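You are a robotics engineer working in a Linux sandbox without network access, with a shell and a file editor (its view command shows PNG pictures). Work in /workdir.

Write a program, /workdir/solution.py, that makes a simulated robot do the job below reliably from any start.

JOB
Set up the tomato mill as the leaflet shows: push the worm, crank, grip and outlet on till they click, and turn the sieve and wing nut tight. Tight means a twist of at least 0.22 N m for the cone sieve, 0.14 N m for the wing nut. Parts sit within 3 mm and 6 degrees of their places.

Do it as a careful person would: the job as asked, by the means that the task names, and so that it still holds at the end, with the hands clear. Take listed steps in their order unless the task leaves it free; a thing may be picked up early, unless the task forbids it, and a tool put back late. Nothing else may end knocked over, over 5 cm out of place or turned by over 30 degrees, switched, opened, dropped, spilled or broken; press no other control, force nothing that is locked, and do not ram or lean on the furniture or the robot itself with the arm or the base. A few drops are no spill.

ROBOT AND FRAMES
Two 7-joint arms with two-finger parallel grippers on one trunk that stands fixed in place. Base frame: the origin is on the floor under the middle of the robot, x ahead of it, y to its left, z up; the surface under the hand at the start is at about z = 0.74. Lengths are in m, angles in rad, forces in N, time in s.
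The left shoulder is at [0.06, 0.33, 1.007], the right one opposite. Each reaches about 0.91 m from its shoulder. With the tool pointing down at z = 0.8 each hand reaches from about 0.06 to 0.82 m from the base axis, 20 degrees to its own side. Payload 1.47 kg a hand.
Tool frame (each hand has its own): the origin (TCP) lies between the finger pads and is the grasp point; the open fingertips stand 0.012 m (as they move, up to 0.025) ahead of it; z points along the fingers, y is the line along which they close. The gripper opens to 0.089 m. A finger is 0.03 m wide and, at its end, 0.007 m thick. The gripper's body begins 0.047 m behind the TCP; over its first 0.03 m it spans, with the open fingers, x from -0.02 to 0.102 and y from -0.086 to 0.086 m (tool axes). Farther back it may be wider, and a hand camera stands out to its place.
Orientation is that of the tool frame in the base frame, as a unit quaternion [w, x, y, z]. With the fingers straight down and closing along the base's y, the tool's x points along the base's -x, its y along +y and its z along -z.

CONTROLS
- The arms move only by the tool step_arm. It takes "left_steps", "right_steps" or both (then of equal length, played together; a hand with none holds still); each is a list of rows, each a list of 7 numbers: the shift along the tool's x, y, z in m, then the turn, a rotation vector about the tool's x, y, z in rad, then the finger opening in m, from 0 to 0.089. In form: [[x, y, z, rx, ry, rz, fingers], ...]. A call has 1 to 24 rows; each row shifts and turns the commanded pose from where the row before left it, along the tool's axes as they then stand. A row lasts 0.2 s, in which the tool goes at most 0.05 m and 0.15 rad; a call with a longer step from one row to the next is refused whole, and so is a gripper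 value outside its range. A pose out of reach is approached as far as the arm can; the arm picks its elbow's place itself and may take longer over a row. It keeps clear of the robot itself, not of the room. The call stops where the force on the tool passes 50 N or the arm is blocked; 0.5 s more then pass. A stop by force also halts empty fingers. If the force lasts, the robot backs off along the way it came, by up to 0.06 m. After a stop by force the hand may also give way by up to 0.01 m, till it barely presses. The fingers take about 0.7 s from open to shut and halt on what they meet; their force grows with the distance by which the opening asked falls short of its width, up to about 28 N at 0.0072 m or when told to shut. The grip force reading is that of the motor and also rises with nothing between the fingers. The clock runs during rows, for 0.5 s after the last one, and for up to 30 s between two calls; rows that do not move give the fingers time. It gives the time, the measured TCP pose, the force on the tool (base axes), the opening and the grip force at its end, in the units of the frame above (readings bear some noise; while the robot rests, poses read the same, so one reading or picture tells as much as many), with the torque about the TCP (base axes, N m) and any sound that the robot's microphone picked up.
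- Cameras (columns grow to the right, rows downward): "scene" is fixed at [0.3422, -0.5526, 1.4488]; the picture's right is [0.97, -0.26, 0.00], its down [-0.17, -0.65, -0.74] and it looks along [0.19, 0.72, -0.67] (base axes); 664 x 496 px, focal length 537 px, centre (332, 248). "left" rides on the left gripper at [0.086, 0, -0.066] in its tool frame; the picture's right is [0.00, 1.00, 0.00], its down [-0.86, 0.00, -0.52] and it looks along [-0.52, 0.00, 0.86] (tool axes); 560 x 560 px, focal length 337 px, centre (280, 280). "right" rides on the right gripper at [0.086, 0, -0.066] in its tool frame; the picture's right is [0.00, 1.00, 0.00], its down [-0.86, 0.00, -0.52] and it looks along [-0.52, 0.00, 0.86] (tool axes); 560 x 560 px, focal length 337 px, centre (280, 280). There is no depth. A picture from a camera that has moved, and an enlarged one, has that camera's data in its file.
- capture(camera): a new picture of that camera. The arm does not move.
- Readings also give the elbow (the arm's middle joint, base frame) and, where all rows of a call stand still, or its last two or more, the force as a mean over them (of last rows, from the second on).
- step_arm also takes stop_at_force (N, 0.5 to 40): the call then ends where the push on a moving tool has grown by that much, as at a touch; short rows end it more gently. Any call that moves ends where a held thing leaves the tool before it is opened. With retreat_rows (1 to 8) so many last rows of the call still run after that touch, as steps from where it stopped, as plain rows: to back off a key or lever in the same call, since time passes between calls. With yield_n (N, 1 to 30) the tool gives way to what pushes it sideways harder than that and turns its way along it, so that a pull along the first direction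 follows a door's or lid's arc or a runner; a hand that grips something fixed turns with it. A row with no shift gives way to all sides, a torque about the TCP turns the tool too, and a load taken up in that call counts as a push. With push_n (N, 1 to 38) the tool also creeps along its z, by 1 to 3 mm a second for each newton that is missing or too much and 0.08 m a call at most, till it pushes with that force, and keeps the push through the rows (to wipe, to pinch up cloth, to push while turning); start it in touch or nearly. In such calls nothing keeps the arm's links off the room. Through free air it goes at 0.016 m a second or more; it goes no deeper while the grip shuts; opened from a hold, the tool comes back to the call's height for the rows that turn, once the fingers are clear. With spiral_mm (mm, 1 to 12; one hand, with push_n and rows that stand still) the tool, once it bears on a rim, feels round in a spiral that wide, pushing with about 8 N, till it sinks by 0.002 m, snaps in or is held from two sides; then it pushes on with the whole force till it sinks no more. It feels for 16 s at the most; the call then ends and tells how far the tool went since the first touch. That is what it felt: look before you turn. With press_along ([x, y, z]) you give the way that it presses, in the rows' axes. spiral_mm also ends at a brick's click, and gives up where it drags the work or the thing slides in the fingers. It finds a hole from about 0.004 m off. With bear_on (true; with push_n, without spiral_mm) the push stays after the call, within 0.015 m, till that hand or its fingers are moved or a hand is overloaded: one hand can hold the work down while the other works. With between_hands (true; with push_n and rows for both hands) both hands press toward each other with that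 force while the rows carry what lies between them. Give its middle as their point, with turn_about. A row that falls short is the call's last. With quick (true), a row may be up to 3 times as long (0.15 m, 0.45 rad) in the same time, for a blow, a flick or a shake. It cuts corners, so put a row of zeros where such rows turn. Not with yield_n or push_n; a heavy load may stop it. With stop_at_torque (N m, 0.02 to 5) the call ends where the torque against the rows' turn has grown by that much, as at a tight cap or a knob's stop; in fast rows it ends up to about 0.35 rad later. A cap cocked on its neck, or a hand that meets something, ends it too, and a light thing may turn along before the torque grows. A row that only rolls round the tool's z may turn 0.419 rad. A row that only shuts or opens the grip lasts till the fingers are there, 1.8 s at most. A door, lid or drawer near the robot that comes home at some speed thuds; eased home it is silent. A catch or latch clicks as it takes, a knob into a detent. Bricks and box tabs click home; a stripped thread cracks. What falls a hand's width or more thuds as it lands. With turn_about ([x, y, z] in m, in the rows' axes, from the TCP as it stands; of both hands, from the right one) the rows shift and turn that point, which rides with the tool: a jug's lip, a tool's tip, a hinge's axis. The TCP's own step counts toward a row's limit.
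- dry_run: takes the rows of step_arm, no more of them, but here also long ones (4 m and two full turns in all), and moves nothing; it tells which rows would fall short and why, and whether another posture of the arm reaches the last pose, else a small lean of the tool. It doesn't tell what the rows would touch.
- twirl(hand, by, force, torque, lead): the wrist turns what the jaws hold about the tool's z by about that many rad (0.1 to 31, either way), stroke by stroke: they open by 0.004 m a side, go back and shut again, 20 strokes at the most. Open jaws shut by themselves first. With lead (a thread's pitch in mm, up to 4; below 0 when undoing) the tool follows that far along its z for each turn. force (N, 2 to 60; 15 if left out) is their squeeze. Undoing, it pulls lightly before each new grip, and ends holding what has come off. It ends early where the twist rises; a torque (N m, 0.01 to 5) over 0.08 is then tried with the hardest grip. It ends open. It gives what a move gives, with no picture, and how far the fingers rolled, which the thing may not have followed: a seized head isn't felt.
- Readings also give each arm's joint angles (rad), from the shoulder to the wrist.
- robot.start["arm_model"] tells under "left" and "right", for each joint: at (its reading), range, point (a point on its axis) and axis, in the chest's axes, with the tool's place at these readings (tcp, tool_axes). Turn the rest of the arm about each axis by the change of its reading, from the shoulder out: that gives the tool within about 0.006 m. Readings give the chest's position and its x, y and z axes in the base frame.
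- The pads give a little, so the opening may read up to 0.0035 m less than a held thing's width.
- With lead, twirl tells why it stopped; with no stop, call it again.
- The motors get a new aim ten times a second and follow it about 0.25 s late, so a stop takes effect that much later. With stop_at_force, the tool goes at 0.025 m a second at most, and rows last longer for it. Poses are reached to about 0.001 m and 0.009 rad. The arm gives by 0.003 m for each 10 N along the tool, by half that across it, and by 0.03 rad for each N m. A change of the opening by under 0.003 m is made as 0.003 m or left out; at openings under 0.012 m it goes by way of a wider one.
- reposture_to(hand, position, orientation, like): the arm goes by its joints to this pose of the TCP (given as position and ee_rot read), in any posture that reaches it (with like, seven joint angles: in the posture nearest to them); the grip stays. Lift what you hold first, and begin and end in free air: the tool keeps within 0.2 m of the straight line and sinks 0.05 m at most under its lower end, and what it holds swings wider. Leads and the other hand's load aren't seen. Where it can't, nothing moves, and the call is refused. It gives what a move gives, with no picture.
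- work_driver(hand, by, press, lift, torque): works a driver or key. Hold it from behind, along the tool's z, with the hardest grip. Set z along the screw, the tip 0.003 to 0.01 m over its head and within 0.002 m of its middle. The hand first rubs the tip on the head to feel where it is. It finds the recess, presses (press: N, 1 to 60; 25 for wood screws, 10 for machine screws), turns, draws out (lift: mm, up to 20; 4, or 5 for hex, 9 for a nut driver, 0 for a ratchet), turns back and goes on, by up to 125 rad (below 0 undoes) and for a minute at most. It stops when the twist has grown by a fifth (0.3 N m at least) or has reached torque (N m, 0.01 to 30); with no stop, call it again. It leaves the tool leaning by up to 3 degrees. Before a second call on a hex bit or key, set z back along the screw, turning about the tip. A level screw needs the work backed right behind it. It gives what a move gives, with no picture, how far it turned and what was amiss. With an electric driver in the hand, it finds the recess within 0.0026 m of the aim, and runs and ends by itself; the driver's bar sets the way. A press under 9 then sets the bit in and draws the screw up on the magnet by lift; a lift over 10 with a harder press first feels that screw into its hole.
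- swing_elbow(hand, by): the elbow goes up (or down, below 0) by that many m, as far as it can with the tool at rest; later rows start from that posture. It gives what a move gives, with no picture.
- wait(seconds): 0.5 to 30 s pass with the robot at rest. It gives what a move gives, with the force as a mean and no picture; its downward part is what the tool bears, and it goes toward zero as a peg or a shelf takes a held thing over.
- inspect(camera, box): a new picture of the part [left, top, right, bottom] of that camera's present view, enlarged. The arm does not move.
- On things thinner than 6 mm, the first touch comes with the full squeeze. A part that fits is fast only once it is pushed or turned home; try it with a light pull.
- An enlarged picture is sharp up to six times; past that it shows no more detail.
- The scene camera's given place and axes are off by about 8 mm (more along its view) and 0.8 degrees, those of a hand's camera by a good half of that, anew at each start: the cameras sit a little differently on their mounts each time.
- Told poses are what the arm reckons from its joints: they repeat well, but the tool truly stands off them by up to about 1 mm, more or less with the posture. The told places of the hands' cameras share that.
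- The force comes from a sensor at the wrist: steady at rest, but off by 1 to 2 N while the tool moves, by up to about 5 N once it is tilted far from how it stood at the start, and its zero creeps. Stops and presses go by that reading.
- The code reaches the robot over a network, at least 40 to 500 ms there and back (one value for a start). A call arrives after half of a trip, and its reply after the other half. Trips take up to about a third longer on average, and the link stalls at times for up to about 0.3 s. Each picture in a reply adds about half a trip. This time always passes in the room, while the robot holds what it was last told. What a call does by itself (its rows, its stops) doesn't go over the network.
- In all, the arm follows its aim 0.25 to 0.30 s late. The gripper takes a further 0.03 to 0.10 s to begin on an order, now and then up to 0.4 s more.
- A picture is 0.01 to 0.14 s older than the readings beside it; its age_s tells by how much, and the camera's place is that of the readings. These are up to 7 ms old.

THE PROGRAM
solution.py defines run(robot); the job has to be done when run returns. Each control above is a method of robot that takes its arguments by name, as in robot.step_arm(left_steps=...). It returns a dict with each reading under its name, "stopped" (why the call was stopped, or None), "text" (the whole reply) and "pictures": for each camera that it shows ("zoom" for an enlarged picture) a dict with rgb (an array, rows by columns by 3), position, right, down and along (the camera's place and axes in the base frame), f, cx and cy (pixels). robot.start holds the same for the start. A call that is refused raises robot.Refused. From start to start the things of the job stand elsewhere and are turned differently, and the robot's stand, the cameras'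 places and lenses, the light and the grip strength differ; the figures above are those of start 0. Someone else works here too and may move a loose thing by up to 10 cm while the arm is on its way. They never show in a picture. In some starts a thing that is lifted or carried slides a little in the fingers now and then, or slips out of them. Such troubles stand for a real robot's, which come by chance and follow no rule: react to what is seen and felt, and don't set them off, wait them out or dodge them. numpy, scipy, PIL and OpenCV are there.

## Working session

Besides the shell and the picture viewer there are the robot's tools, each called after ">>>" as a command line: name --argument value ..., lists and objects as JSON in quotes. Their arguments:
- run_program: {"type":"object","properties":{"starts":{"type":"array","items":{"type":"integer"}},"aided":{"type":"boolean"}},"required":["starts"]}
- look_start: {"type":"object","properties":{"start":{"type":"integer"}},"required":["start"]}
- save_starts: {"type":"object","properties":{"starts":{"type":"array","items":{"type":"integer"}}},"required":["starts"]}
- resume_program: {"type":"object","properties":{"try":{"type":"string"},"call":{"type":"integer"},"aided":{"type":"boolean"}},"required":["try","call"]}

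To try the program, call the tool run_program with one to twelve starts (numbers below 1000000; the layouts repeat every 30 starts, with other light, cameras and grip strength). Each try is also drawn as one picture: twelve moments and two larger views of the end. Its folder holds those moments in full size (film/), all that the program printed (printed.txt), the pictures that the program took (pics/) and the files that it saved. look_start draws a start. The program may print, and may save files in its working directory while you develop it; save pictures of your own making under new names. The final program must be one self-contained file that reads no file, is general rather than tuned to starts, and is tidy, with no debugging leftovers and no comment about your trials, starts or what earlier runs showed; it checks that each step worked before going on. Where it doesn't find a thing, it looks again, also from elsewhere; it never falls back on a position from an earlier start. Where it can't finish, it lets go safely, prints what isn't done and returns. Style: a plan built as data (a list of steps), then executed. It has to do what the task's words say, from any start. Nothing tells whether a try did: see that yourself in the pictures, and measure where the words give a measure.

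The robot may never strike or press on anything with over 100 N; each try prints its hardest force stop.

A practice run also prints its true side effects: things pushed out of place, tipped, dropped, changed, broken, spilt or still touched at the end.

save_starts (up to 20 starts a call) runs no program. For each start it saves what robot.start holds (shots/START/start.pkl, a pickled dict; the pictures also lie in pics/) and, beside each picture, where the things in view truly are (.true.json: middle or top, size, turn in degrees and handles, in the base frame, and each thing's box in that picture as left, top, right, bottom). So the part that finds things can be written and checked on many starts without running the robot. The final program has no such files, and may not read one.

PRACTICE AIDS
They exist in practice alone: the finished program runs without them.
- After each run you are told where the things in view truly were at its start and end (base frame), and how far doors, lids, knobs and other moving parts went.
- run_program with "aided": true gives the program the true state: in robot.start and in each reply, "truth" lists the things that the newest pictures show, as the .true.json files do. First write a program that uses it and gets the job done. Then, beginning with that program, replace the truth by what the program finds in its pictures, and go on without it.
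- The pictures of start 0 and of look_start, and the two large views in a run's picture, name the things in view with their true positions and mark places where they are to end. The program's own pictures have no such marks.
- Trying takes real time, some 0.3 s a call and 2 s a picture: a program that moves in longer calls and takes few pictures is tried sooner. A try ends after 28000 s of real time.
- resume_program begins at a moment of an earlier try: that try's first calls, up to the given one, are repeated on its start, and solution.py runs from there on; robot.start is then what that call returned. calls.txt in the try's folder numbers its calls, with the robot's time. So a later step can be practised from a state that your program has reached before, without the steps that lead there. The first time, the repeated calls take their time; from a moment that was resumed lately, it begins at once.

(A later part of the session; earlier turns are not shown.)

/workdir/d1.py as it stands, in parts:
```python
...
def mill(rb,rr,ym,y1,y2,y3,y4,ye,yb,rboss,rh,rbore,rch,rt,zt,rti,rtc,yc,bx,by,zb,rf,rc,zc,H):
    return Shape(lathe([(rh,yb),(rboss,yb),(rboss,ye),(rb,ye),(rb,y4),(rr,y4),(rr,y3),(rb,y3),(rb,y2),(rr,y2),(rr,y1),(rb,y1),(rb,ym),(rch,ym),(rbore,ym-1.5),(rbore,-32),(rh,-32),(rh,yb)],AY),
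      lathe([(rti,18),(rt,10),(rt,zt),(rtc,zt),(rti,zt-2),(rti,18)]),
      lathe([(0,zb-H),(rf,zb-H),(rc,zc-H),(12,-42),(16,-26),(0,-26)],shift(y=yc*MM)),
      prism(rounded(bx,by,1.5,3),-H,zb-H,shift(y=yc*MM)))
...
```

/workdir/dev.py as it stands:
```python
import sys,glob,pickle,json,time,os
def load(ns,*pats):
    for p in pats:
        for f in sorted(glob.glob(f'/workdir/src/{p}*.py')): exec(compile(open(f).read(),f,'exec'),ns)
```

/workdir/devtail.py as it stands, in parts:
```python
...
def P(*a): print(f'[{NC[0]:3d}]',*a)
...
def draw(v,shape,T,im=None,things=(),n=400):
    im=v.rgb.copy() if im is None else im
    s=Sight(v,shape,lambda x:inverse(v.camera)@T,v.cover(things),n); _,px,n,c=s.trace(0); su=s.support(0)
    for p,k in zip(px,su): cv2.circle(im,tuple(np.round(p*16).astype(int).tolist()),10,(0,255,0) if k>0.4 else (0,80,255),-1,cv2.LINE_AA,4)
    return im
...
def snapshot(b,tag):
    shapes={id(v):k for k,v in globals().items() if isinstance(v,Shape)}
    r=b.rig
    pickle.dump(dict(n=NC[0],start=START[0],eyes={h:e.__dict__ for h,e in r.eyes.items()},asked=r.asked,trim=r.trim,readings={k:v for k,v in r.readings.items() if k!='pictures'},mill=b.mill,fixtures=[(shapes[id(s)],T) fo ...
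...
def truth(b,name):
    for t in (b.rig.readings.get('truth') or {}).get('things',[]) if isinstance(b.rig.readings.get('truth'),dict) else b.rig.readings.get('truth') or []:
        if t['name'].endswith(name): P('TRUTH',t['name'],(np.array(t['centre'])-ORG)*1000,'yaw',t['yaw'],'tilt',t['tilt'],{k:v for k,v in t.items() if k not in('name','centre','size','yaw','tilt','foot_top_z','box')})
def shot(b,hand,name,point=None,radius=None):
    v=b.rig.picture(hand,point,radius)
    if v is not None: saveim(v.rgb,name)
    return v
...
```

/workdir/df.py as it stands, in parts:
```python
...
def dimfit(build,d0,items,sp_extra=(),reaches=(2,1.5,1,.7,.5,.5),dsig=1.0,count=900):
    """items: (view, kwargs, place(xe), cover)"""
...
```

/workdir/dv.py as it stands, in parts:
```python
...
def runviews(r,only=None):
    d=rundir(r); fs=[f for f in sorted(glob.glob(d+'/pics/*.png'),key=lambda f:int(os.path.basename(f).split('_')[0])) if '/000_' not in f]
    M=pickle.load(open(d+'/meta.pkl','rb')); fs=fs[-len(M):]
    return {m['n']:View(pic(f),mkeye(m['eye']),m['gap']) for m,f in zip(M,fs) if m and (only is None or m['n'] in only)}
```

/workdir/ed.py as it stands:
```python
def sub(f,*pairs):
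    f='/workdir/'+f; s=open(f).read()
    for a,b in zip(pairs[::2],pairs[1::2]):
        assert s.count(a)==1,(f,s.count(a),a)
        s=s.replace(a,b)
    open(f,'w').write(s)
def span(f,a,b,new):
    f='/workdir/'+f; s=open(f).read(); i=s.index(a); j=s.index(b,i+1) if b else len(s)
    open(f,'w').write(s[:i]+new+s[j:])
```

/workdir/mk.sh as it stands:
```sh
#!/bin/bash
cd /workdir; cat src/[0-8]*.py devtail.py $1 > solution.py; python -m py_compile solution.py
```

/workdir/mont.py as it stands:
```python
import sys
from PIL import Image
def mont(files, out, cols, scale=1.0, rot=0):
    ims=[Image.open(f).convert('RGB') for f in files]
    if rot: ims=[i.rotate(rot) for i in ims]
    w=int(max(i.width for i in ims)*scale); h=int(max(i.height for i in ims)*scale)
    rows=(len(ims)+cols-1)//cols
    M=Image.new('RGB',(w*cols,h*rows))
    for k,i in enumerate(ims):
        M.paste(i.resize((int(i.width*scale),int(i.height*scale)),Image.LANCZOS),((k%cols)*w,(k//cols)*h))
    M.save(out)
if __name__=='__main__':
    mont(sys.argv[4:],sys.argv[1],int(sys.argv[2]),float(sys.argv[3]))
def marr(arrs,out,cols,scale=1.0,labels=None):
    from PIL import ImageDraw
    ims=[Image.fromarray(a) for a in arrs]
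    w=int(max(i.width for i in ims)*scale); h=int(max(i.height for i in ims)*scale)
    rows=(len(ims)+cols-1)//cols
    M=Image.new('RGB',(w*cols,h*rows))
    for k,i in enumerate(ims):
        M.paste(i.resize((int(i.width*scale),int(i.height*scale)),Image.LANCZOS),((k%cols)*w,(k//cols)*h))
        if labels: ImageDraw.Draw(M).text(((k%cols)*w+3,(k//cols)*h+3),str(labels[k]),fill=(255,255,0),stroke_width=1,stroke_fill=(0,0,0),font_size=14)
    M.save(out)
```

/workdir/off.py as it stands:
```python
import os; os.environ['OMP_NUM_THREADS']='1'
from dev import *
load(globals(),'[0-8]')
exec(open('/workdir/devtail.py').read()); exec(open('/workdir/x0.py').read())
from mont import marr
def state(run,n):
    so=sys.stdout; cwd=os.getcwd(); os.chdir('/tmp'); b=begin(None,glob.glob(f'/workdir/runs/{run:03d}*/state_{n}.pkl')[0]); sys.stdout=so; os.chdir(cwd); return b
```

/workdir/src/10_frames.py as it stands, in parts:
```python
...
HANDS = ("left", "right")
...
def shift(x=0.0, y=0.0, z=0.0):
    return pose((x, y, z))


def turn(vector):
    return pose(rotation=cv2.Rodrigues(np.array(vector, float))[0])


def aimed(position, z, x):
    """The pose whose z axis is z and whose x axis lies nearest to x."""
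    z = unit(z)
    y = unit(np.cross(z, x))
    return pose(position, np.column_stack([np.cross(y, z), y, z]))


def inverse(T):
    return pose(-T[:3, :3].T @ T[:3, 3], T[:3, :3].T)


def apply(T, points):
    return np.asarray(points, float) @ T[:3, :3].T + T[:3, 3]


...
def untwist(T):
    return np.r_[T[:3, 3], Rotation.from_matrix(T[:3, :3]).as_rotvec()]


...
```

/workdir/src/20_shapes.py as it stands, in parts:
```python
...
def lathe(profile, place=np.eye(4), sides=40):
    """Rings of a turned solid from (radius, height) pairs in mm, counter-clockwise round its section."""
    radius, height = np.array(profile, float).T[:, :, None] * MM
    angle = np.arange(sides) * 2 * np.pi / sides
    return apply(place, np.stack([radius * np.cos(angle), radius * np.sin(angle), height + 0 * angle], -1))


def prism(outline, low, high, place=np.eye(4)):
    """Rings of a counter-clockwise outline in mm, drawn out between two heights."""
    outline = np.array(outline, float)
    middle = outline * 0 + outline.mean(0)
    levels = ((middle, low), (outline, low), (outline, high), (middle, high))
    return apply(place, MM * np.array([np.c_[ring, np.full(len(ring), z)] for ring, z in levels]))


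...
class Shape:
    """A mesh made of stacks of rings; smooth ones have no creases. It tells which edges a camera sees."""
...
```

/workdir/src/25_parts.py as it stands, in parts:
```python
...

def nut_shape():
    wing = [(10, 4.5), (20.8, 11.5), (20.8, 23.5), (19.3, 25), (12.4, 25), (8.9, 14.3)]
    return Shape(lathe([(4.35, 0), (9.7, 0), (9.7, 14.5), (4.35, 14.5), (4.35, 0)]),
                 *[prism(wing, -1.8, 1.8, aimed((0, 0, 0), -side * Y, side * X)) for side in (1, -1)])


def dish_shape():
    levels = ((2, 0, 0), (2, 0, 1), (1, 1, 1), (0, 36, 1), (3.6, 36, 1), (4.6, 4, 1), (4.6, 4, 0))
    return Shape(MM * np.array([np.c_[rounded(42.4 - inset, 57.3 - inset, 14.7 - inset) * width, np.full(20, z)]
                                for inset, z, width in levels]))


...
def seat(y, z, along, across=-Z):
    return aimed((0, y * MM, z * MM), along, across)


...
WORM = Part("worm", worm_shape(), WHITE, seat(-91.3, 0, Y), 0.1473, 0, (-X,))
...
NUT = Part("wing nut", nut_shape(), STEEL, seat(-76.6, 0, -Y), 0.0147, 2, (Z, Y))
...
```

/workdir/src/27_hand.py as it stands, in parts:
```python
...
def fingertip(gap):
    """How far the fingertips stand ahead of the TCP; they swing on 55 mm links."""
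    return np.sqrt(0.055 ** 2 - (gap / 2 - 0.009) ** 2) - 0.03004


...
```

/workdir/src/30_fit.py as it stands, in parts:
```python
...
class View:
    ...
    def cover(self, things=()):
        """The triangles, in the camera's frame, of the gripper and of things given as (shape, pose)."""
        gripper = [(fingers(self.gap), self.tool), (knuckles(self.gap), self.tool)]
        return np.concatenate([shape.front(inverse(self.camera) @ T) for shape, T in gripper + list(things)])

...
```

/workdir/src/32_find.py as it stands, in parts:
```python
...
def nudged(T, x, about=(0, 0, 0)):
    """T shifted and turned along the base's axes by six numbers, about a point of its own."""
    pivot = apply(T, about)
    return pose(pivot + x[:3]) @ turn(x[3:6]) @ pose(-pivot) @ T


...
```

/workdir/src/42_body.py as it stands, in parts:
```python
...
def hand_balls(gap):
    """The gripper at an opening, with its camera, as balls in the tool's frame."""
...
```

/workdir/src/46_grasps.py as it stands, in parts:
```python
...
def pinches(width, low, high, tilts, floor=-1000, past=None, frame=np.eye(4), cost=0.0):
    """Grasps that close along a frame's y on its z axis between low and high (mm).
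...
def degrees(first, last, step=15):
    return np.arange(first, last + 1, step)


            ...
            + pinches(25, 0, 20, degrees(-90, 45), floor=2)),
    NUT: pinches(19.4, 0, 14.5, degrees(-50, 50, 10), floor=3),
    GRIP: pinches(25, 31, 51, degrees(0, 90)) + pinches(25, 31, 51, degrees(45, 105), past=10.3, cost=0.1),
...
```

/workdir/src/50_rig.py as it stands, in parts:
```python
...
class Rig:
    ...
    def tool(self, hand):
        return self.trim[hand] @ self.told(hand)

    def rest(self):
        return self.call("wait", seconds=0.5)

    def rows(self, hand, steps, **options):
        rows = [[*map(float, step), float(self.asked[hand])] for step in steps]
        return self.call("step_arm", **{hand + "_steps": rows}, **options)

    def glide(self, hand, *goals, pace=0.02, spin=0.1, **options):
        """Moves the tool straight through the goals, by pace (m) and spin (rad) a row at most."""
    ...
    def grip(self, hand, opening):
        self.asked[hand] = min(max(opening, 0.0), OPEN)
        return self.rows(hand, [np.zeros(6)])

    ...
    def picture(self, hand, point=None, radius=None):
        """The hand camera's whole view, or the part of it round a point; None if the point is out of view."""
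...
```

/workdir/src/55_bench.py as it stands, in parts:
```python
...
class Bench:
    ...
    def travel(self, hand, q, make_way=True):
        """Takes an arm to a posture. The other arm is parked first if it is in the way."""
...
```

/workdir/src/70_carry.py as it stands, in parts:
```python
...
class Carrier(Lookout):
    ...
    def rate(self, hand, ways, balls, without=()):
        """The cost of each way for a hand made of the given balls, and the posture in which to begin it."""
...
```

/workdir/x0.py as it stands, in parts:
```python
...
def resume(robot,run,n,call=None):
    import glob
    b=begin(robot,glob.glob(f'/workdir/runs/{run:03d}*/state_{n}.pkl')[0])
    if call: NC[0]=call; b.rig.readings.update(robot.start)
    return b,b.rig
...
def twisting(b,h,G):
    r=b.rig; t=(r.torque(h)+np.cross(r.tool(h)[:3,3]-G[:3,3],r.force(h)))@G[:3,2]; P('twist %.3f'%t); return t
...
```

>>> resume_program --try "023_start0" --call 264 --aided true

```text
start 0: the program crashed; ended at 434 s after 4 calls; force stops 0; side effects: none; picture: runs/028_start0/film.png
truly, at the start (base frame, m): brass bush middle [0.642, -0.152, 0.745], turned -152.0 degrees; red hopper middle [0.436, 0.39, 0.778], turned 28.0 degrees; beech pusher middle [0.498, -0.118, 0.796], turned 177.0 degrees; sauce dish middle [0.657, 0.298, 0.758], turned 63.0 degrees; skin cup middle [0.721, 0.121, 0.763], turned 150.0 degrees; white worm middle [0.431, 0.171, 0.766], turned 88.0 degrees; cone sieve middle [0.515, 0.238, 0.794], turned 110.0 degrees; skin outlet middle [0.631, 0.141, 0.759], turned -26.0 degrees; mill crank middle [0.501, -0.019, 0.752], turned -9.0 degrees; wing nut middle [0.377, -0.178, 0.753], turned 72.0 degrees; crank grip middle [0.706, -0.129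, 0.768], turned -20.0 degrees; oak stave middle [0.545, -0.249, 0.801], turned -180.0 degrees; worm rest middle [0.43, 0.16, 0.751], turned -92.0 degrees
truly, at the end (base frame, m): brass bush middle [0.65, -0.032, 0.87], turned -180.0 degrees; red hopper middle [0.436, 0.39, 0.778], turned 28.0 degrees; beech pusher middle [0.498, -0.118, 0.796], turned 177.0 degrees; sauce dish middle [0.657, 0.298, 0.758], turned 63.0 degrees; skin cup middle [0.721, 0.121, 0.763], turned 150.0 degrees; white worm middle [0.65, 0.044, 0.87], turned -180.0 degrees; cone sieve middle [0.515, 0.238, 0.794], turned 110.0 degrees; skin outlet middle [0.631, 0.141, 0.759], turned -26.0 degrees; mill crank middle [0.65, -0.062, 0.825], turned 180.0 degrees; wing nut middle [0.65, -0.073, 0.87], turned 0.0 degrees; crank grip middle [0.706, -0.129, 0.768], turned -20.0 degrees; oak stave middle [0.665, -0.249, 0.801], turned -180.0 degrees; oak stave middle [0.705, -0.249, 0.801], turned -180.0 degrees; oak stave middle [0.545, -0.249, 0.801], turned -180.0 degrees; oak stave middle [0.665, -0.301, 0.801], turned -180.0 degrees; oak stave middle [0.705, -0.301, 0.801], turned -180.0 degrees
Traceback (most recent call last):
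  File "solution.py", line 1535, in run
    ways=np.array([[at(165)@shift(z=-.06)]+[at(165+a) for a in degrees(0,90)]]); c,q=b.rate(h,ways,hand_balls(.056),(part,)); P(c); assert np.isfinite(c[0])
                                                                                                                                           ~~~~~~~~~~~^^^^^^
AssertionError
```

```bash
cd /workdir && ./sh 220 4 0.5 | sed 's/turn_about: [^]]*]//'
```

```text
/workdir/runs/028_start0
 267 t=432.3 r p=[ 1.65 -111.39 7.88] F=[-0.4 -0.8 0.1] M=[ 0.09 0.03 -0.04] g=56.1/0.0 
 268 t=433.8 r p=[ 11.82 -156.85 47.12] F=[-0.3 -0.8 0. ] M=[ 0.11 0.04 -0.02] g=56.1/0.0 
[268] [inf]
Traceback (most recent call last):
  File "solution.py", line 1535, in run
    ways=np.array([[at(165)@shift(z=-.06)]+[at(165+a) for a in degrees(0,90)]]); c,q=b.rate(h,ways,hand_balls(.056),(part,)); P(c); assert np.isfinite(c[0])
                                                                                                                                           ~~~~~~~~~~~^^^^^^
AssertionError
```

```bash
cd /workdir && cat > t10.py <<'E'
from df import *
V=runviews(22); V.update(runviews(23)); V.update(runviews(27))
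import pickle
S=pickle.load(open('runs/022_start0/state_248.pkl','rb')); S0=pickle.load(open('runs/021_start0/state_220.pkl','rb'))
def nut(r,h,a,b,c,top,d,e,f,t,bore,ch,cw):
    wing = [(9.8, a), (b, c), (b, top-ch), (b-cw, top), (d, top), (e, h)]
    return Shape(lathe([(bore, 0), (r, 0), (r, h), (bore, h), (bore, 0)]),
                 *[prism(wing, -t, t, aimed((0, 0, 0), -side * Y, side * X)) for side in (1, -1)])
G=S['mill']@NUT.seat@shift(z=.0025); A=G@turn(Z*np.radians(166))
Ts={225:S0['poses']['wing nut'],248:G@turn(Z*np.radians(235)),262:A,272:A,275:A}
items=[]
for k,(n,T) in enumerate(Ts.items()):
    v=V[n]; items.append((v,dict(r=10,f=0),(lambda v,T,k:lambda x:inverse(v.camera)@nudged(T,x[6*k:6*k+6],(0,0,.012)))(v,T,k),v.cover()))
d,x=dimfit(nut,dict(h=14.5,a=4,b=21,c=11,top=25,d=13,e=9,t=2,bore=4.3,ch=2,cw=2),items,np.r_[.003,.003,.0003,1e-4,1e-4,.1,np.tile((.001,.001,.001,.003,.05,.003),4)]); print(x.reshape(-1,6)*1000)
sh=nut(r=10,f=0,**d)
ims=[draw(V[n],sh,nudged(T,x[6*k:6*k+6],(0,0,.012)),V[n].rgb.copy()) for k,(n,T) in enumerate(Ts.items())]
marr(ims,'v/m1.png',3,0.9)
E
python t10.py
```

```text
nut {'h': 13.74, 'a': 3.59, 'b': 21.02, 'c': 10.91, 'top': 24.55, 'd': 12.73, 'e': 9.16, 't': 1.98, 'bore': 4.26, 'ch': 1.68, 'cw': 2.01}
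[[ -0.3   -0.64   0.1    0.    -0.     1.51]
 [  0.2   -1.18  -0.07  -0.11  15.03  -0.66]
 [ -0.34  -1.19   0.15   0.93   0.13   0.03]
 [  0.13  -1.03  -0.05   0.82 -18.76   0.58]
 [  0.01  -1.2   -0.12   0.33 -18.73   0.07]]
```

View /workdir/v/m1.png

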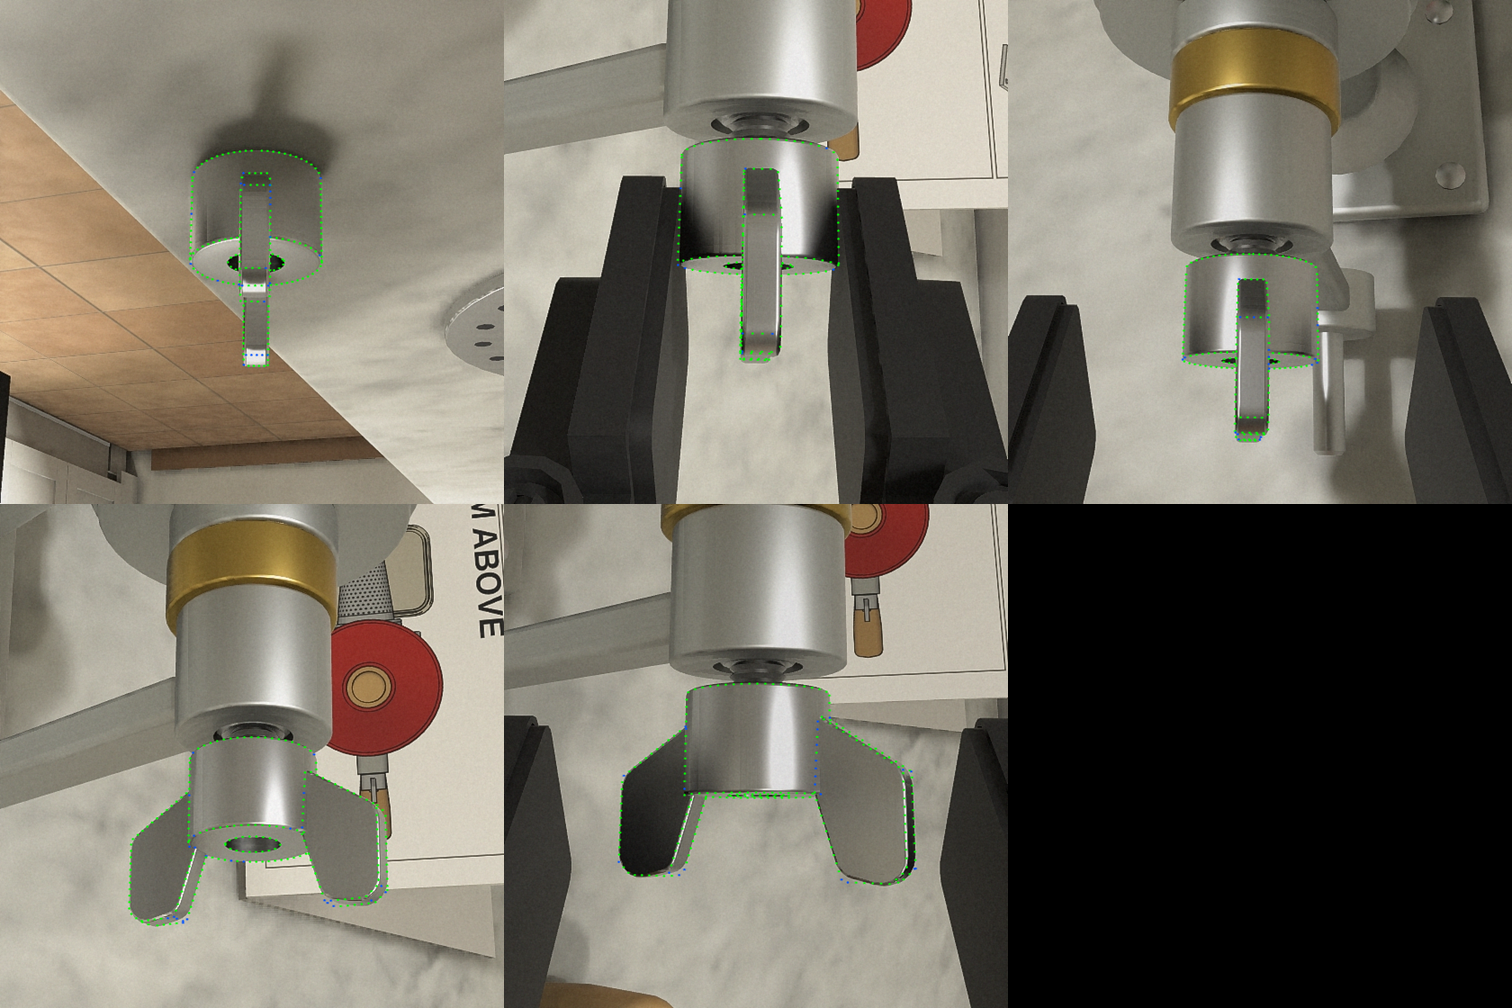

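```bash
cd /workdir && python - <<'E'
from ed import *
span('src/25_parts.py','def nut_shape','def dish_shape','''def nut_shape():
    wing = [(9.8, 3.6), (21, 10.9), (21, 22.9), (19, 24.7), (14.3, 24.7), (12.2, 22.9), (9.15, 13.8)]
    return Shape(lathe([(4.3, 0), (10, 0), (10, 13.8), (4.3, 13.8), (4.3, 0)]),
                 *[prism(wing, -2, 2, aimed((0, 0, 0), -side * Y, side * X)) for side in (1, -1)])


''')
sub('src/46_grasps.py','pinches(19.4, 0, 14.5,','pinches(20, 0, 14,')
E
cat >> x0.py <<'E'
def fork(G,tilt,az,gap,z=.018):
    return G@turn(Z*np.radians(az))@shift(z=z)@turn(Y*(np.pi+np.radians(tilt)))@shift(z=-fingertip(gap))@turn(Z*np.pi)
E
cat > t9.py <<'E'
from off import *
b=state(23,264); r=b.rig; part=NUT; h='right'
G=b.mill@part.seat@shift(z=.0025); b.held.pop(h); b.poses[part]=G; b.mounted.append(part)
m0=b.mill.copy(); fx=list(b.fixtures); ps=dict(b.poses)
def move(x,y):
    D=shift(x-m0[0,3],y-m0[1,3]); b.mill=D@m0; b.fixtures=[(s,D@T) for s,T in fx]; b.poses={p:D@T for p,T in ps.items() if p in b.mounted}
for xy in (None,(.65,.02),(.5,.02),(.7,.17),(.6,.27),(.7,.02),(.7,.27),(.5,.27)):
  if xy: move(*xy)
  print(xy); G=b.poses[NUT]
  for h in HANDS:
   for tilt in (15,18,22,26):
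        ways=np.array([[fork(G,tilt,az,.01)@turn(Z*s) for s in np.radians(degrees(-100,100,20))] for az in degrees(140,220,10)])
        c,q=b.rate(h,ways,hand_balls(.01),(part,WORM)); o=''.join('.' if not np.isfinite(x) else str(min(9,int(x*3))) for x in c)
        if o.strip(' .'): print(h[0],'tilt %3.0f'%tilt,o,q[np.argmin(c)])
print(fork(G,22,180,.01))
E
python t9.py
```

```text
None
r tilt  22 ..9...... [-0.79  1.46  1.35  1.52 -0.17  0.97 -2.95]
r tilt  26 ..457.... [-0.78  1.59  1.5   1.47 -0.45  1.06 -2.77]
(0.65, 0.02)
r tilt  22 ..9...... [-0.78  1.46  1.35  1.52 -0.17  0.96 -2.95]
r tilt  26 ..557.... [-0.84  1.58  1.49  1.59 -0.5   0.93 -2.88]
(0.5, 0.02)
r tilt  26 ..776.... [-1.28  1.67  1.45  2.29 -0.89  0.68 -2.71]
(0.7, 0.17)
r tilt  22 .99...... [-0.27  1.48  1.27  1.03 -0.05  0.95 -2.94]
r tilt  26 ..6889... [-0.23  1.49  1.32  0.96 -0.19  1.01 -2.86]
(0.6, 0.27)
r tilt  22 .99...... [-0.28  1.39  1.27  1.49 -0.02  0.53 -2.9 ]
r tilt  26 ..5.77.9. [-0.21  1.26  1.14  1.45  0.16  0.6  -2.95]
(0.7, 0.02)
r tilt  22 .9....... [ 2.62 -1.53 -1.79  1.03 -0.15  1.25 -2.83]
r tilt  26 ..55..... [-0.58  1.59  1.51  1.12 -0.42  1.2  -2.83]
(0.7, 0.27)
r tilt  26 ...9..... [ 0.02  1.57  1.43  0.78 -0.39  0.89 -2.88]
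(0.5, 0.27)
l tilt  22 .9....... [ 1.43  1.67 -1.6   1.24  0.46  1.93  2.9 ]
[[ 0.    1.    0.    0.5 ]
 [ 0.37 -0.    0.93  0.15]
 [ 0.93  0.   -0.37  0.88]
 [ 0.    0.    0.    1.  ]]
```

```bash
cd /workdir && cat >> x0.py <<'E'
def poke(G,a0,tilt,roll,phi,R,gap=.045):
    k=.25; th=np.radians(-40+(1-k)*phi)
    return G@turn(Z*np.radians(a0-k*phi))@shift(R*np.cos(th),-R*np.sin(th),.022)@turn(Y*(np.pi+np.radians(tilt)))@shift(0,gap/2+.0036,.004-fingertip(gap))@turn(Z*roll)
E
cat > t9.py <<'E'
from off import *
b=state(23,264); r=b.rig; part=NUT; h='right'
G=b.mill@part.seat; b.held.pop(h); b.poses[part]=G; b.mounted.append(part)
m0=b.mill.copy(); fx=list(b.fixtures); ps=dict(b.poses)
def move(x,y):
    D=shift(x-m0[0,3],y-m0[1,3]); b.mill=D@m0; b.fixtures=[(s,D@T) for s,T in fx]; b.poses={p:D@T for p,T in ps.items() if p in b.mounted}
for xy in (None,(.5,.02),(.7,.17),(.6,.27),(.7,.02),(.7,.27),(.5,.27)):
  if xy: move(*xy)
  print(xy); G=b.poses[NUT]
  for h in HANDS:
   for tilt in (75,90):
     o=''
     for roll in (0,np.pi):
        ways=np.array([[poke(G,a0,tilt,roll,phi,.016) for phi in degrees(0,195,65)] for a0 in degrees(210,290,10)])
        c,q=b.rate(h,ways,hand_balls(.045),(part,WORM)); o+=' '+''.join('.' if not np.isfinite(x) else str(min(9,int(x*3))) for x in c)
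     if o.strip(' .'): print(h[0],'tilt %3.0f'%tilt,o)
E
python t9.py
cat > e3.py <<'E'
def run(robot):
    b,r=resume(robot,23,264); part=NUT; h='right'; r.picture(h); r.picture('left')
    G=b.mill@part.seat; b.held.pop(h); b.poses[part]=G@shift(z=.0036)@turn(Z*np.radians(166)); b.mounted.append(part)
    r.grip(h,.045); r.glide(h,r.tool(h)@shift(z=-.06))
    a0=230; f=lambda phi,R:poke(G,a0,75,np.pi,phi,R)
    first=(a0+40-166-37)%180
    ways=np.array([[f(first,.05)]+[f(p,.016) for p in (0,65,130,195)]]); c,q=b.rate(h,ways,hand_balls(.045),(part,WORM)); P(c); assert np.isfinite(c[0])
    b.travel(h,q[0]); snapshot(b,'station')
    for k in range(10):
        r.glide(h,f(first,.03)); r.glide(h,f(first,.016),stop_at_force=3); shot(b,h,'a',apply(G,.01*Z),.035); truth(b,'nut'); twisting(b,h,G)
        rep=r.glide(h,*[f(p,.016) for p in np.linspace(first,195,24)],stop_at_force=3); twisting(b,h,G)
        if rep['stopped']: r.rest(); twisting(b,h,G); break
        if k<1: shot(b,h,'a',apply(G,.01*Z),.035)
        first=0; r.glide(h,*[f(p,.03) for p in np.linspace(195,0,9)])
    shot(b,h,'a',apply(G,.01*Z),.035); truth(b,'nut'); snapshot(b,'end')
E
./mk.sh "x0.py e3.py"
```

```text
None
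l tilt  90  ...6..... ...6.....
r tilt  75  338...... 337......
r tilt  90  .215..... .215.....
(0.5, 0.02)
l tilt  75  .211111.. .2.13.3..
l tilt  90  1111112.. 1112353..
r tilt  75  2223787.. 2222687..
r tilt  90  1333333.. 1222233..
(0.7, 0.17)
l tilt  75  ..71111.. ..7212...
l tilt  90  ..21223.. ..21125..
r tilt  75  ..634.7.. ..62274..
r tilt  90  ...745... ...6212..
(0.6, 0.27)
l tilt  75  1111111.. 1111124..
l tilt  90  2223444.. 1233444..
r tilt  75  ..322.4.. ..21122..
r tilt  90  ...42.... ...4211..
(0.7, 0.02)
l tilt  75  .....31.. .........
l tilt  90  ....212.. ....36...
r tilt  75  .323365.. .322366..
r tilt  90  ..21124.. ..21113..
(0.7, 0.27)
l tilt  75  ..11122.. ..21124..
l tilt  90  .422323.. .322324..
r tilt  75  ....5.... ....326..
r tilt  90  ......... .....52..
(0.5, 0.27)
l tilt  75  0011111.. 0132344..
l tilt  90  1223434.. 2433445..
r tilt  75  2111265.. 1111154..
r tilt  90  .422343.. .311111..
```

>>> resume_program --try "023_start0" --call 264 --aided true

```text
start 0: the program ran to its end; ended at 447 s after 13 calls; force stops 0; side effects: tm nut is still touched; picture: runs/029_start0/film.png
truly, at the start (base frame, m): brass bush middle [0.642, -0.152, 0.745], turned -152.0 degrees; red hopper middle [0.436, 0.39, 0.778], turned 28.0 degrees; beech pusher middle [0.498, -0.118, 0.796], turned 177.0 degrees; sauce dish middle [0.657, 0.298, 0.758], turned 63.0 degrees; skin cup middle [0.721, 0.121, 0.763], turned 150.0 degrees; white worm middle [0.431, 0.171, 0.766], turned 88.0 degrees; cone sieve middle [0.515, 0.238, 0.794], turned 110.0 degrees; skin outlet middle [0.631, 0.141, 0.759], turned -26.0 degrees; mill crank middle [0.501, -0.019, 0.752], turned -9.0 degrees; wing nut middle [0.377, -0.178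, 0.753], turned 72.0 degrees; crank grip middle [0.706, -0.129, 0.768], turned -20.0 degrees; oak stave middle [0.545, -0.249, 0.801], turned -180.0 degrees; worm rest middle [0.43, 0.16, 0.751], turned -92.0 degrees
truly, at the end (base frame, m): brass bush middle [0.65, -0.032, 0.87], turned -180.0 degrees; red hopper middle [0.436, 0.39, 0.778], turned 28.0 degrees; beech pusher middle [0.498, -0.118, 0.796], turned 177.0 degrees; sauce dish middle [0.657, 0.298, 0.758], turned 63.0 degrees; skin cup middle [0.721, 0.121, 0.763], turned 150.0 degrees; white worm middle [0.65, 0.044, 0.87], turned -180.0 degrees; cone sieve middle [0.515, 0.238, 0.794], turned 110.0 degrees; skin outlet middle [0.631, 0.141, 0.759], turned -26.0 degrees; mill crank middle [0.65, -0.062, 0.825], turned 180.0 degrees; wing nut middle [0.65, -0.073, 0.87], turned 0.0 degrees; crank grip middle [0.706, -0.129, 0.768], turned -20.0 degrees; oak stave middle [0.625, -0.249, 0.801], turned -180.0 degrees; oak stave middle [0.585, -0.249, 0.801], turned -180.0 degrees; oak stave middle [0.665, -0.249, 0.801], turned -180.0 degrees; oak stave middle [0.705, -0.249, 0.801], turned -180.0 degrees; oak stave middle [0.625, -0.301, 0.801], turned -180.0 degrees
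```

```bash
cd /workdir && ./sh 220 4 0.5 | sed 's/turn_about: [^]]*]//'
```

```text
/workdir/runs/029_start0
 267 t=432.2 r p=[ 1.65 -111.29 7.88] F=[-0.2 -0.9 0. ] M=[ 0.11 0.04 -0.02] g=44.9/0.0 
 268 t=433.7 r p=[ 11.92 -157.25 47.22] F=[-0.4 -0.9 -0.1] M=[ 0.12 0.03 -0.04] g=44.9/0.0 
[268] [2.13]
 269 t=436.3 reposture_to r p=[ -60.18 -191.39 58.9 ] F=[-0.1 -0.4 0.2] M=[0.05 0.02 0.03] g=44.9/0.1 dq 0.03 
 270 t=438.3 reposture_to r p=[ -51.8 -103.97 46.83] F=[ 0.3 -0.3 0.1] M=[0.04 0.08 0.07] g=44.9/0.0 dq 0.05 
 271 t=439.4 wait r p=[ -52. -104.16 46.53] F=[ 0.3 -0.3 0.1] M=[0.03 0.07 0.07] g=44.9/0.0 
[271] SNAPSHOT station real 10s cpu 3s
 272 t=441.1 r p=[ -43.58 -103.44 29.84] F=[ 0. -0.1 0. ] M=[0.01 0.04 0.04] g=44.9/0.1 
 273 t=442.4 r {stop_at_force: 3} p=[ -38.47 -103.22 16.45] F=[ 0.1 -0.4 0. ] M=[0.04 0.06 0.07] g=44.9/0.0 
[274] TRUTH wing nut [ -0.31 -91.35 -0.02] yaw 0.0 tilt 90 {}
[274] twist -0.062
 275 t=445.6 r {stop_at_force: 3} p=[ -25.36 -103.59 22.47] F=[-2.1 -0.5 0. ] M=[0.02 0.01 0.02] g=45.1/0.1 STOP | stopped in row 11 (right hand): dF
[275] twist 0.037
 276 t=446.8 wait r p=[ -25.56 -103.69 22.67] F=[-1.8 -0.2 0.3] M=[0.01 0.03 0.02] g=45.1/0.0 
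[276] twist 0.003
[277] TRUTH wing nut [ -0.31 -91.35 -0.02] yaw 0.0 tilt 90 {}
[277] SNAPSHOT end real 16s cpu 3s
```

View /workdir/v/m1.png

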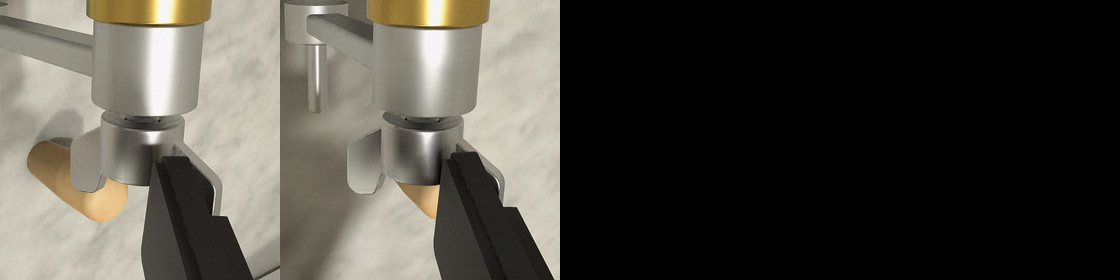

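```bash
cd /workdir && cat > e3.py <<'E'
def run(robot):
    b,r=resume(robot,29,271); part=NUT; h='right'
    G=b.mill@part.seat
    a0=230; f=lambda phi,R:poke(G,a0,75,np.pi,phi,R)
    first=(a0+40-166-37)%180
    for k in range(10):
        r.glide(h,f(first,.03)); r.glide(h,f(first,.016),stop_at_force=3); shot(b,h,'a',apply(G,.01*Z),.035); truth(b,'nut'); twisting(b,h,G)
        rep=r.glide(h,*[f(p,.016) for p in np.linspace(first,195,24)],stop_at_force=7); twisting(b,h,G)
        if rep['stopped']: r.rest(); twisting(b,h,G); break
        if k<1: shot(b,h,'a',apply(G,.01*Z),.035)
        first=0; r.glide(h,*[f(p,.03) for p in np.linspace(195,0,9)])
    shot(b,h,'a',apply(G,.01*Z),.035); truth(b,'nut'); snapshot(b,'end')
E
./mk.sh "x0.py e3.py"
```

```text
(no output)
```

>>> resume_program --try "029_start0" --call 271 --aided true

```text
start 0: the program ran to its end; ended at 450 s after 6 calls; force stops 0; side effects: tm nut is still touched; picture: runs/030_start0/film.png
truly, at the start (base frame, m): brass bush middle [0.642, -0.152, 0.745], turned -152.0 degrees; red hopper middle [0.436, 0.39, 0.778], turned 28.0 degrees; beech pusher middle [0.498, -0.118, 0.796], turned 177.0 degrees; sauce dish middle [0.657, 0.298, 0.758], turned 63.0 degrees; skin cup middle [0.721, 0.121, 0.763], turned 150.0 degrees; white worm middle [0.431, 0.171, 0.766], turned 88.0 degrees; cone sieve middle [0.515, 0.238, 0.794], turned 110.0 degrees; skin outlet middle [0.631, 0.141, 0.759], turned -26.0 degrees; mill crank middle [0.501, -0.019, 0.752], turned -9.0 degrees; wing nut middle [0.377, -0.178, 0.753], turned 72.0 degrees; crank grip middle [0.706, -0.129, 0.768], turned -20.0 degrees; oak stave middle [0.545, -0.249, 0.801], turned -180.0 degrees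; worm rest middle [0.43, 0.16, 0.751], turned -92.0 degrees
truly, at the end (base frame, m): brass bush middle [0.65, -0.032, 0.87], turned -180.0 degrees; red hopper middle [0.436, 0.39, 0.778], turned 28.0 degrees; beech pusher middle [0.498, -0.118, 0.796], turned 177.0 degrees; sauce dish middle [0.657, 0.298, 0.758], turned 63.0 degrees; skin cup middle [0.721, 0.121, 0.763], turned 150.0 degrees; white worm middle [0.65, 0.044, 0.87], turned -180.0 degrees; cone sieve middle [0.515, 0.238, 0.794], turned 110.0 degrees; skin outlet middle [0.631, 0.141, 0.759], turned -26.0 degrees; mill crank middle [0.65, -0.062, 0.825], turned 180.0 degrees; wing nut middle [0.65, -0.073, 0.87], turned 0.0 degrees; crank grip middle [0.706, -0.129, 0.768], turned -20.0 degrees; oak stave middle [0.625, -0.249, 0.801], turned -180.0 degrees; oak stave middle [0.665, -0.249, 0.801], turned -180.0 degrees; oak stave middle [0.585, -0.249, 0.801], turned -180.0 degrees; oak stave middle [0.705, -0.249, 0.801], turned -180.0 degrees; oak stave middle [0.625, -0.301, 0.801], turned -180.0 degrees
```

```bash
cd /workdir && ./sh 220 4 0.5 | sed 's/turn_about: [^]]*]//'
```

```text
/workdir/runs/030_start0
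 272 t=441.7 r p=[ -43.48 -103.04 28.84] F=[ 0. -0.2 -0.1] M=[0.04 0.03 0.05] g=44.9/0.1 
 273 t=442.9 r {stop_at_force: 3} p=[ -38.56 -104.02 16.25] F=[ 0.2 -0.5 0.2] M=[0.04 0.07 0.07] g=44.9/0.0 
[274] TRUTH wing nut [ -0.31 -91.35 -0.02] yaw 0.0 tilt 90 {}
[274] twist -0.081
 275 t=448.6 r {stop_at_force: 7} p=[ -9.47 -103.27 22.2 ] F=[-1.1 -0.9 2.7] M=[ 0.03 -0.02 0.01] g=46.0/0.0 STOP | stopped in row 23 (right hand): dF
[275] twist 0.019
 276 t=449.7 wait r p=[ -9.37 -103.27 22.2 ] F=[-1.3 -0.3 2.3] M=[0.04 0. 0.01] g=45.5/0.0 
[276] twist 0.007
[277] TRUTH wing nut [ -0.31 -91.35 -0.02] yaw 0.0 tilt 90 {}
[277] SNAPSHOT end real 15s cpu 2s
```

View /workdir/v/m1.png

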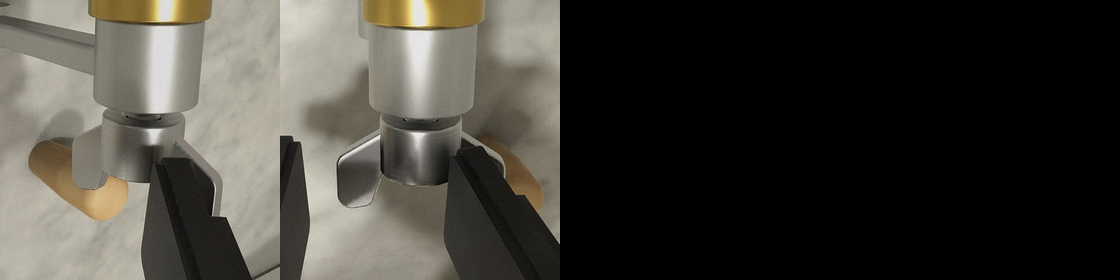

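```bash
cd /workdir && cat > e3.py <<'E'
def run(robot):
    b,r=resume(robot,29,271); part=NUT; h='right'
    G=b.mill@part.seat
    a0=230; f=lambda phi,R:poke(G,a0,75,np.pi,phi,R)
    first=(a0+40-166-37)%180
    for k in range(9):
        r.glide(h,f(first,.03)); r.glide(h,f(first,.017),stop_at_force=3); shot(b,h,'a',apply(G,.01*Z),.035); truth(b,'nut'); twisting(b,h,G); snapshot(b,'behind')
        ph=np.linspace(first,195,33)
        for j in range(4):
            rep=r.rows(h,[untwist(inverse(f(p,.017))@f(p2,.017)) for p,p2 in zip(ph[8*j:8*j+8],ph[8*j+1:])]+[np.zeros(6)]*3,stop_at_force=15); t=twisting(b,h,G)
            if t>.12 or rep['stopped']: break
        else:
            first=0; r.glide(h,*[f(p,.03) for p in np.linspace(195,0,9)]); continue
        break
    shot(b,h,'a',apply(G,.01*Z),.035); truth(b,'nut'); snapshot(b,'end')
E
./mk.sh "x0.py e3.py"
```

```text
(no output)
```

>>> resume_program --try "029_start0" --call 271 --aided true

```text
start 0: the program ran to its end; ended at 603 s after 73 calls; force stops 0; side effects: tm pusher is still touched; picture: runs/031_start0/film.png
truly, at the start (base frame, m): brass bush middle [0.642, -0.152, 0.745], turned -152.0 degrees; red hopper middle [0.436, 0.39, 0.778], turned 28.0 degrees; beech pusher middle [0.498, -0.118, 0.796], turned 177.0 degrees; sauce dish middle [0.657, 0.298, 0.758], turned 63.0 degrees; skin cup middle [0.721, 0.121, 0.763], turned 150.0 degrees; white worm middle [0.431, 0.171, 0.766], turned 88.0 degrees; cone sieve middle [0.515, 0.238, 0.794], turned 110.0 degrees; skin outlet middle [0.631, 0.141, 0.759], turned -26.0 degrees; mill crank middle [0.501, -0.019, 0.752], turned -9.0 degrees; wing nut middle [0.377, -0.178, 0.753], turned 72.0 degrees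; crank grip middle [0.706, -0.129, 0.768], turned -20.0 degrees; oak stave middle [0.545, -0.249, 0.801], turned -180.0 degrees; worm rest middle [0.43, 0.16, 0.751], turned -92.0 degrees
truly, at the end (base frame, m): brass bush middle [0.65, -0.032, 0.87], turned -180.0 degrees; red hopper middle [0.436, 0.39, 0.778], turned 28.0 degrees; beech pusher middle [0.497, -0.119, 0.797], turned 177.0 degrees; sauce dish middle [0.657, 0.298, 0.758], turned 63.0 degrees; skin cup middle [0.721, 0.121, 0.763], turned 150.0 degrees; white worm middle [0.65, 0.044, 0.87], turned -180.0 degrees; cone sieve middle [0.515, 0.238, 0.794], turned 110.0 degrees; skin outlet middle [0.631, 0.141, 0.759], turned -26.0 degrees; mill crank middle [0.65, -0.062, 0.825], turned 180.0 degrees; wing nut middle [0.65, -0.07, 0.87], turned -180.0 degrees; crank grip middle [0.706, -0.129, 0.768], turned -20.0 degrees; oak stave middle [0.585, -0.249, 0.801], turned -180.0 degrees; oak stave middle [0.545, -0.249, 0.801], turned -180.0 degrees; oak stave middle [0.625, -0.249, 0.801], turned -180.0 degrees; oak stave middle [0.665, -0.249, 0.801], turned -180.0 degrees; oak stave middle [0.705, -0.249, 0.801], turned -180.0 degrees
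```

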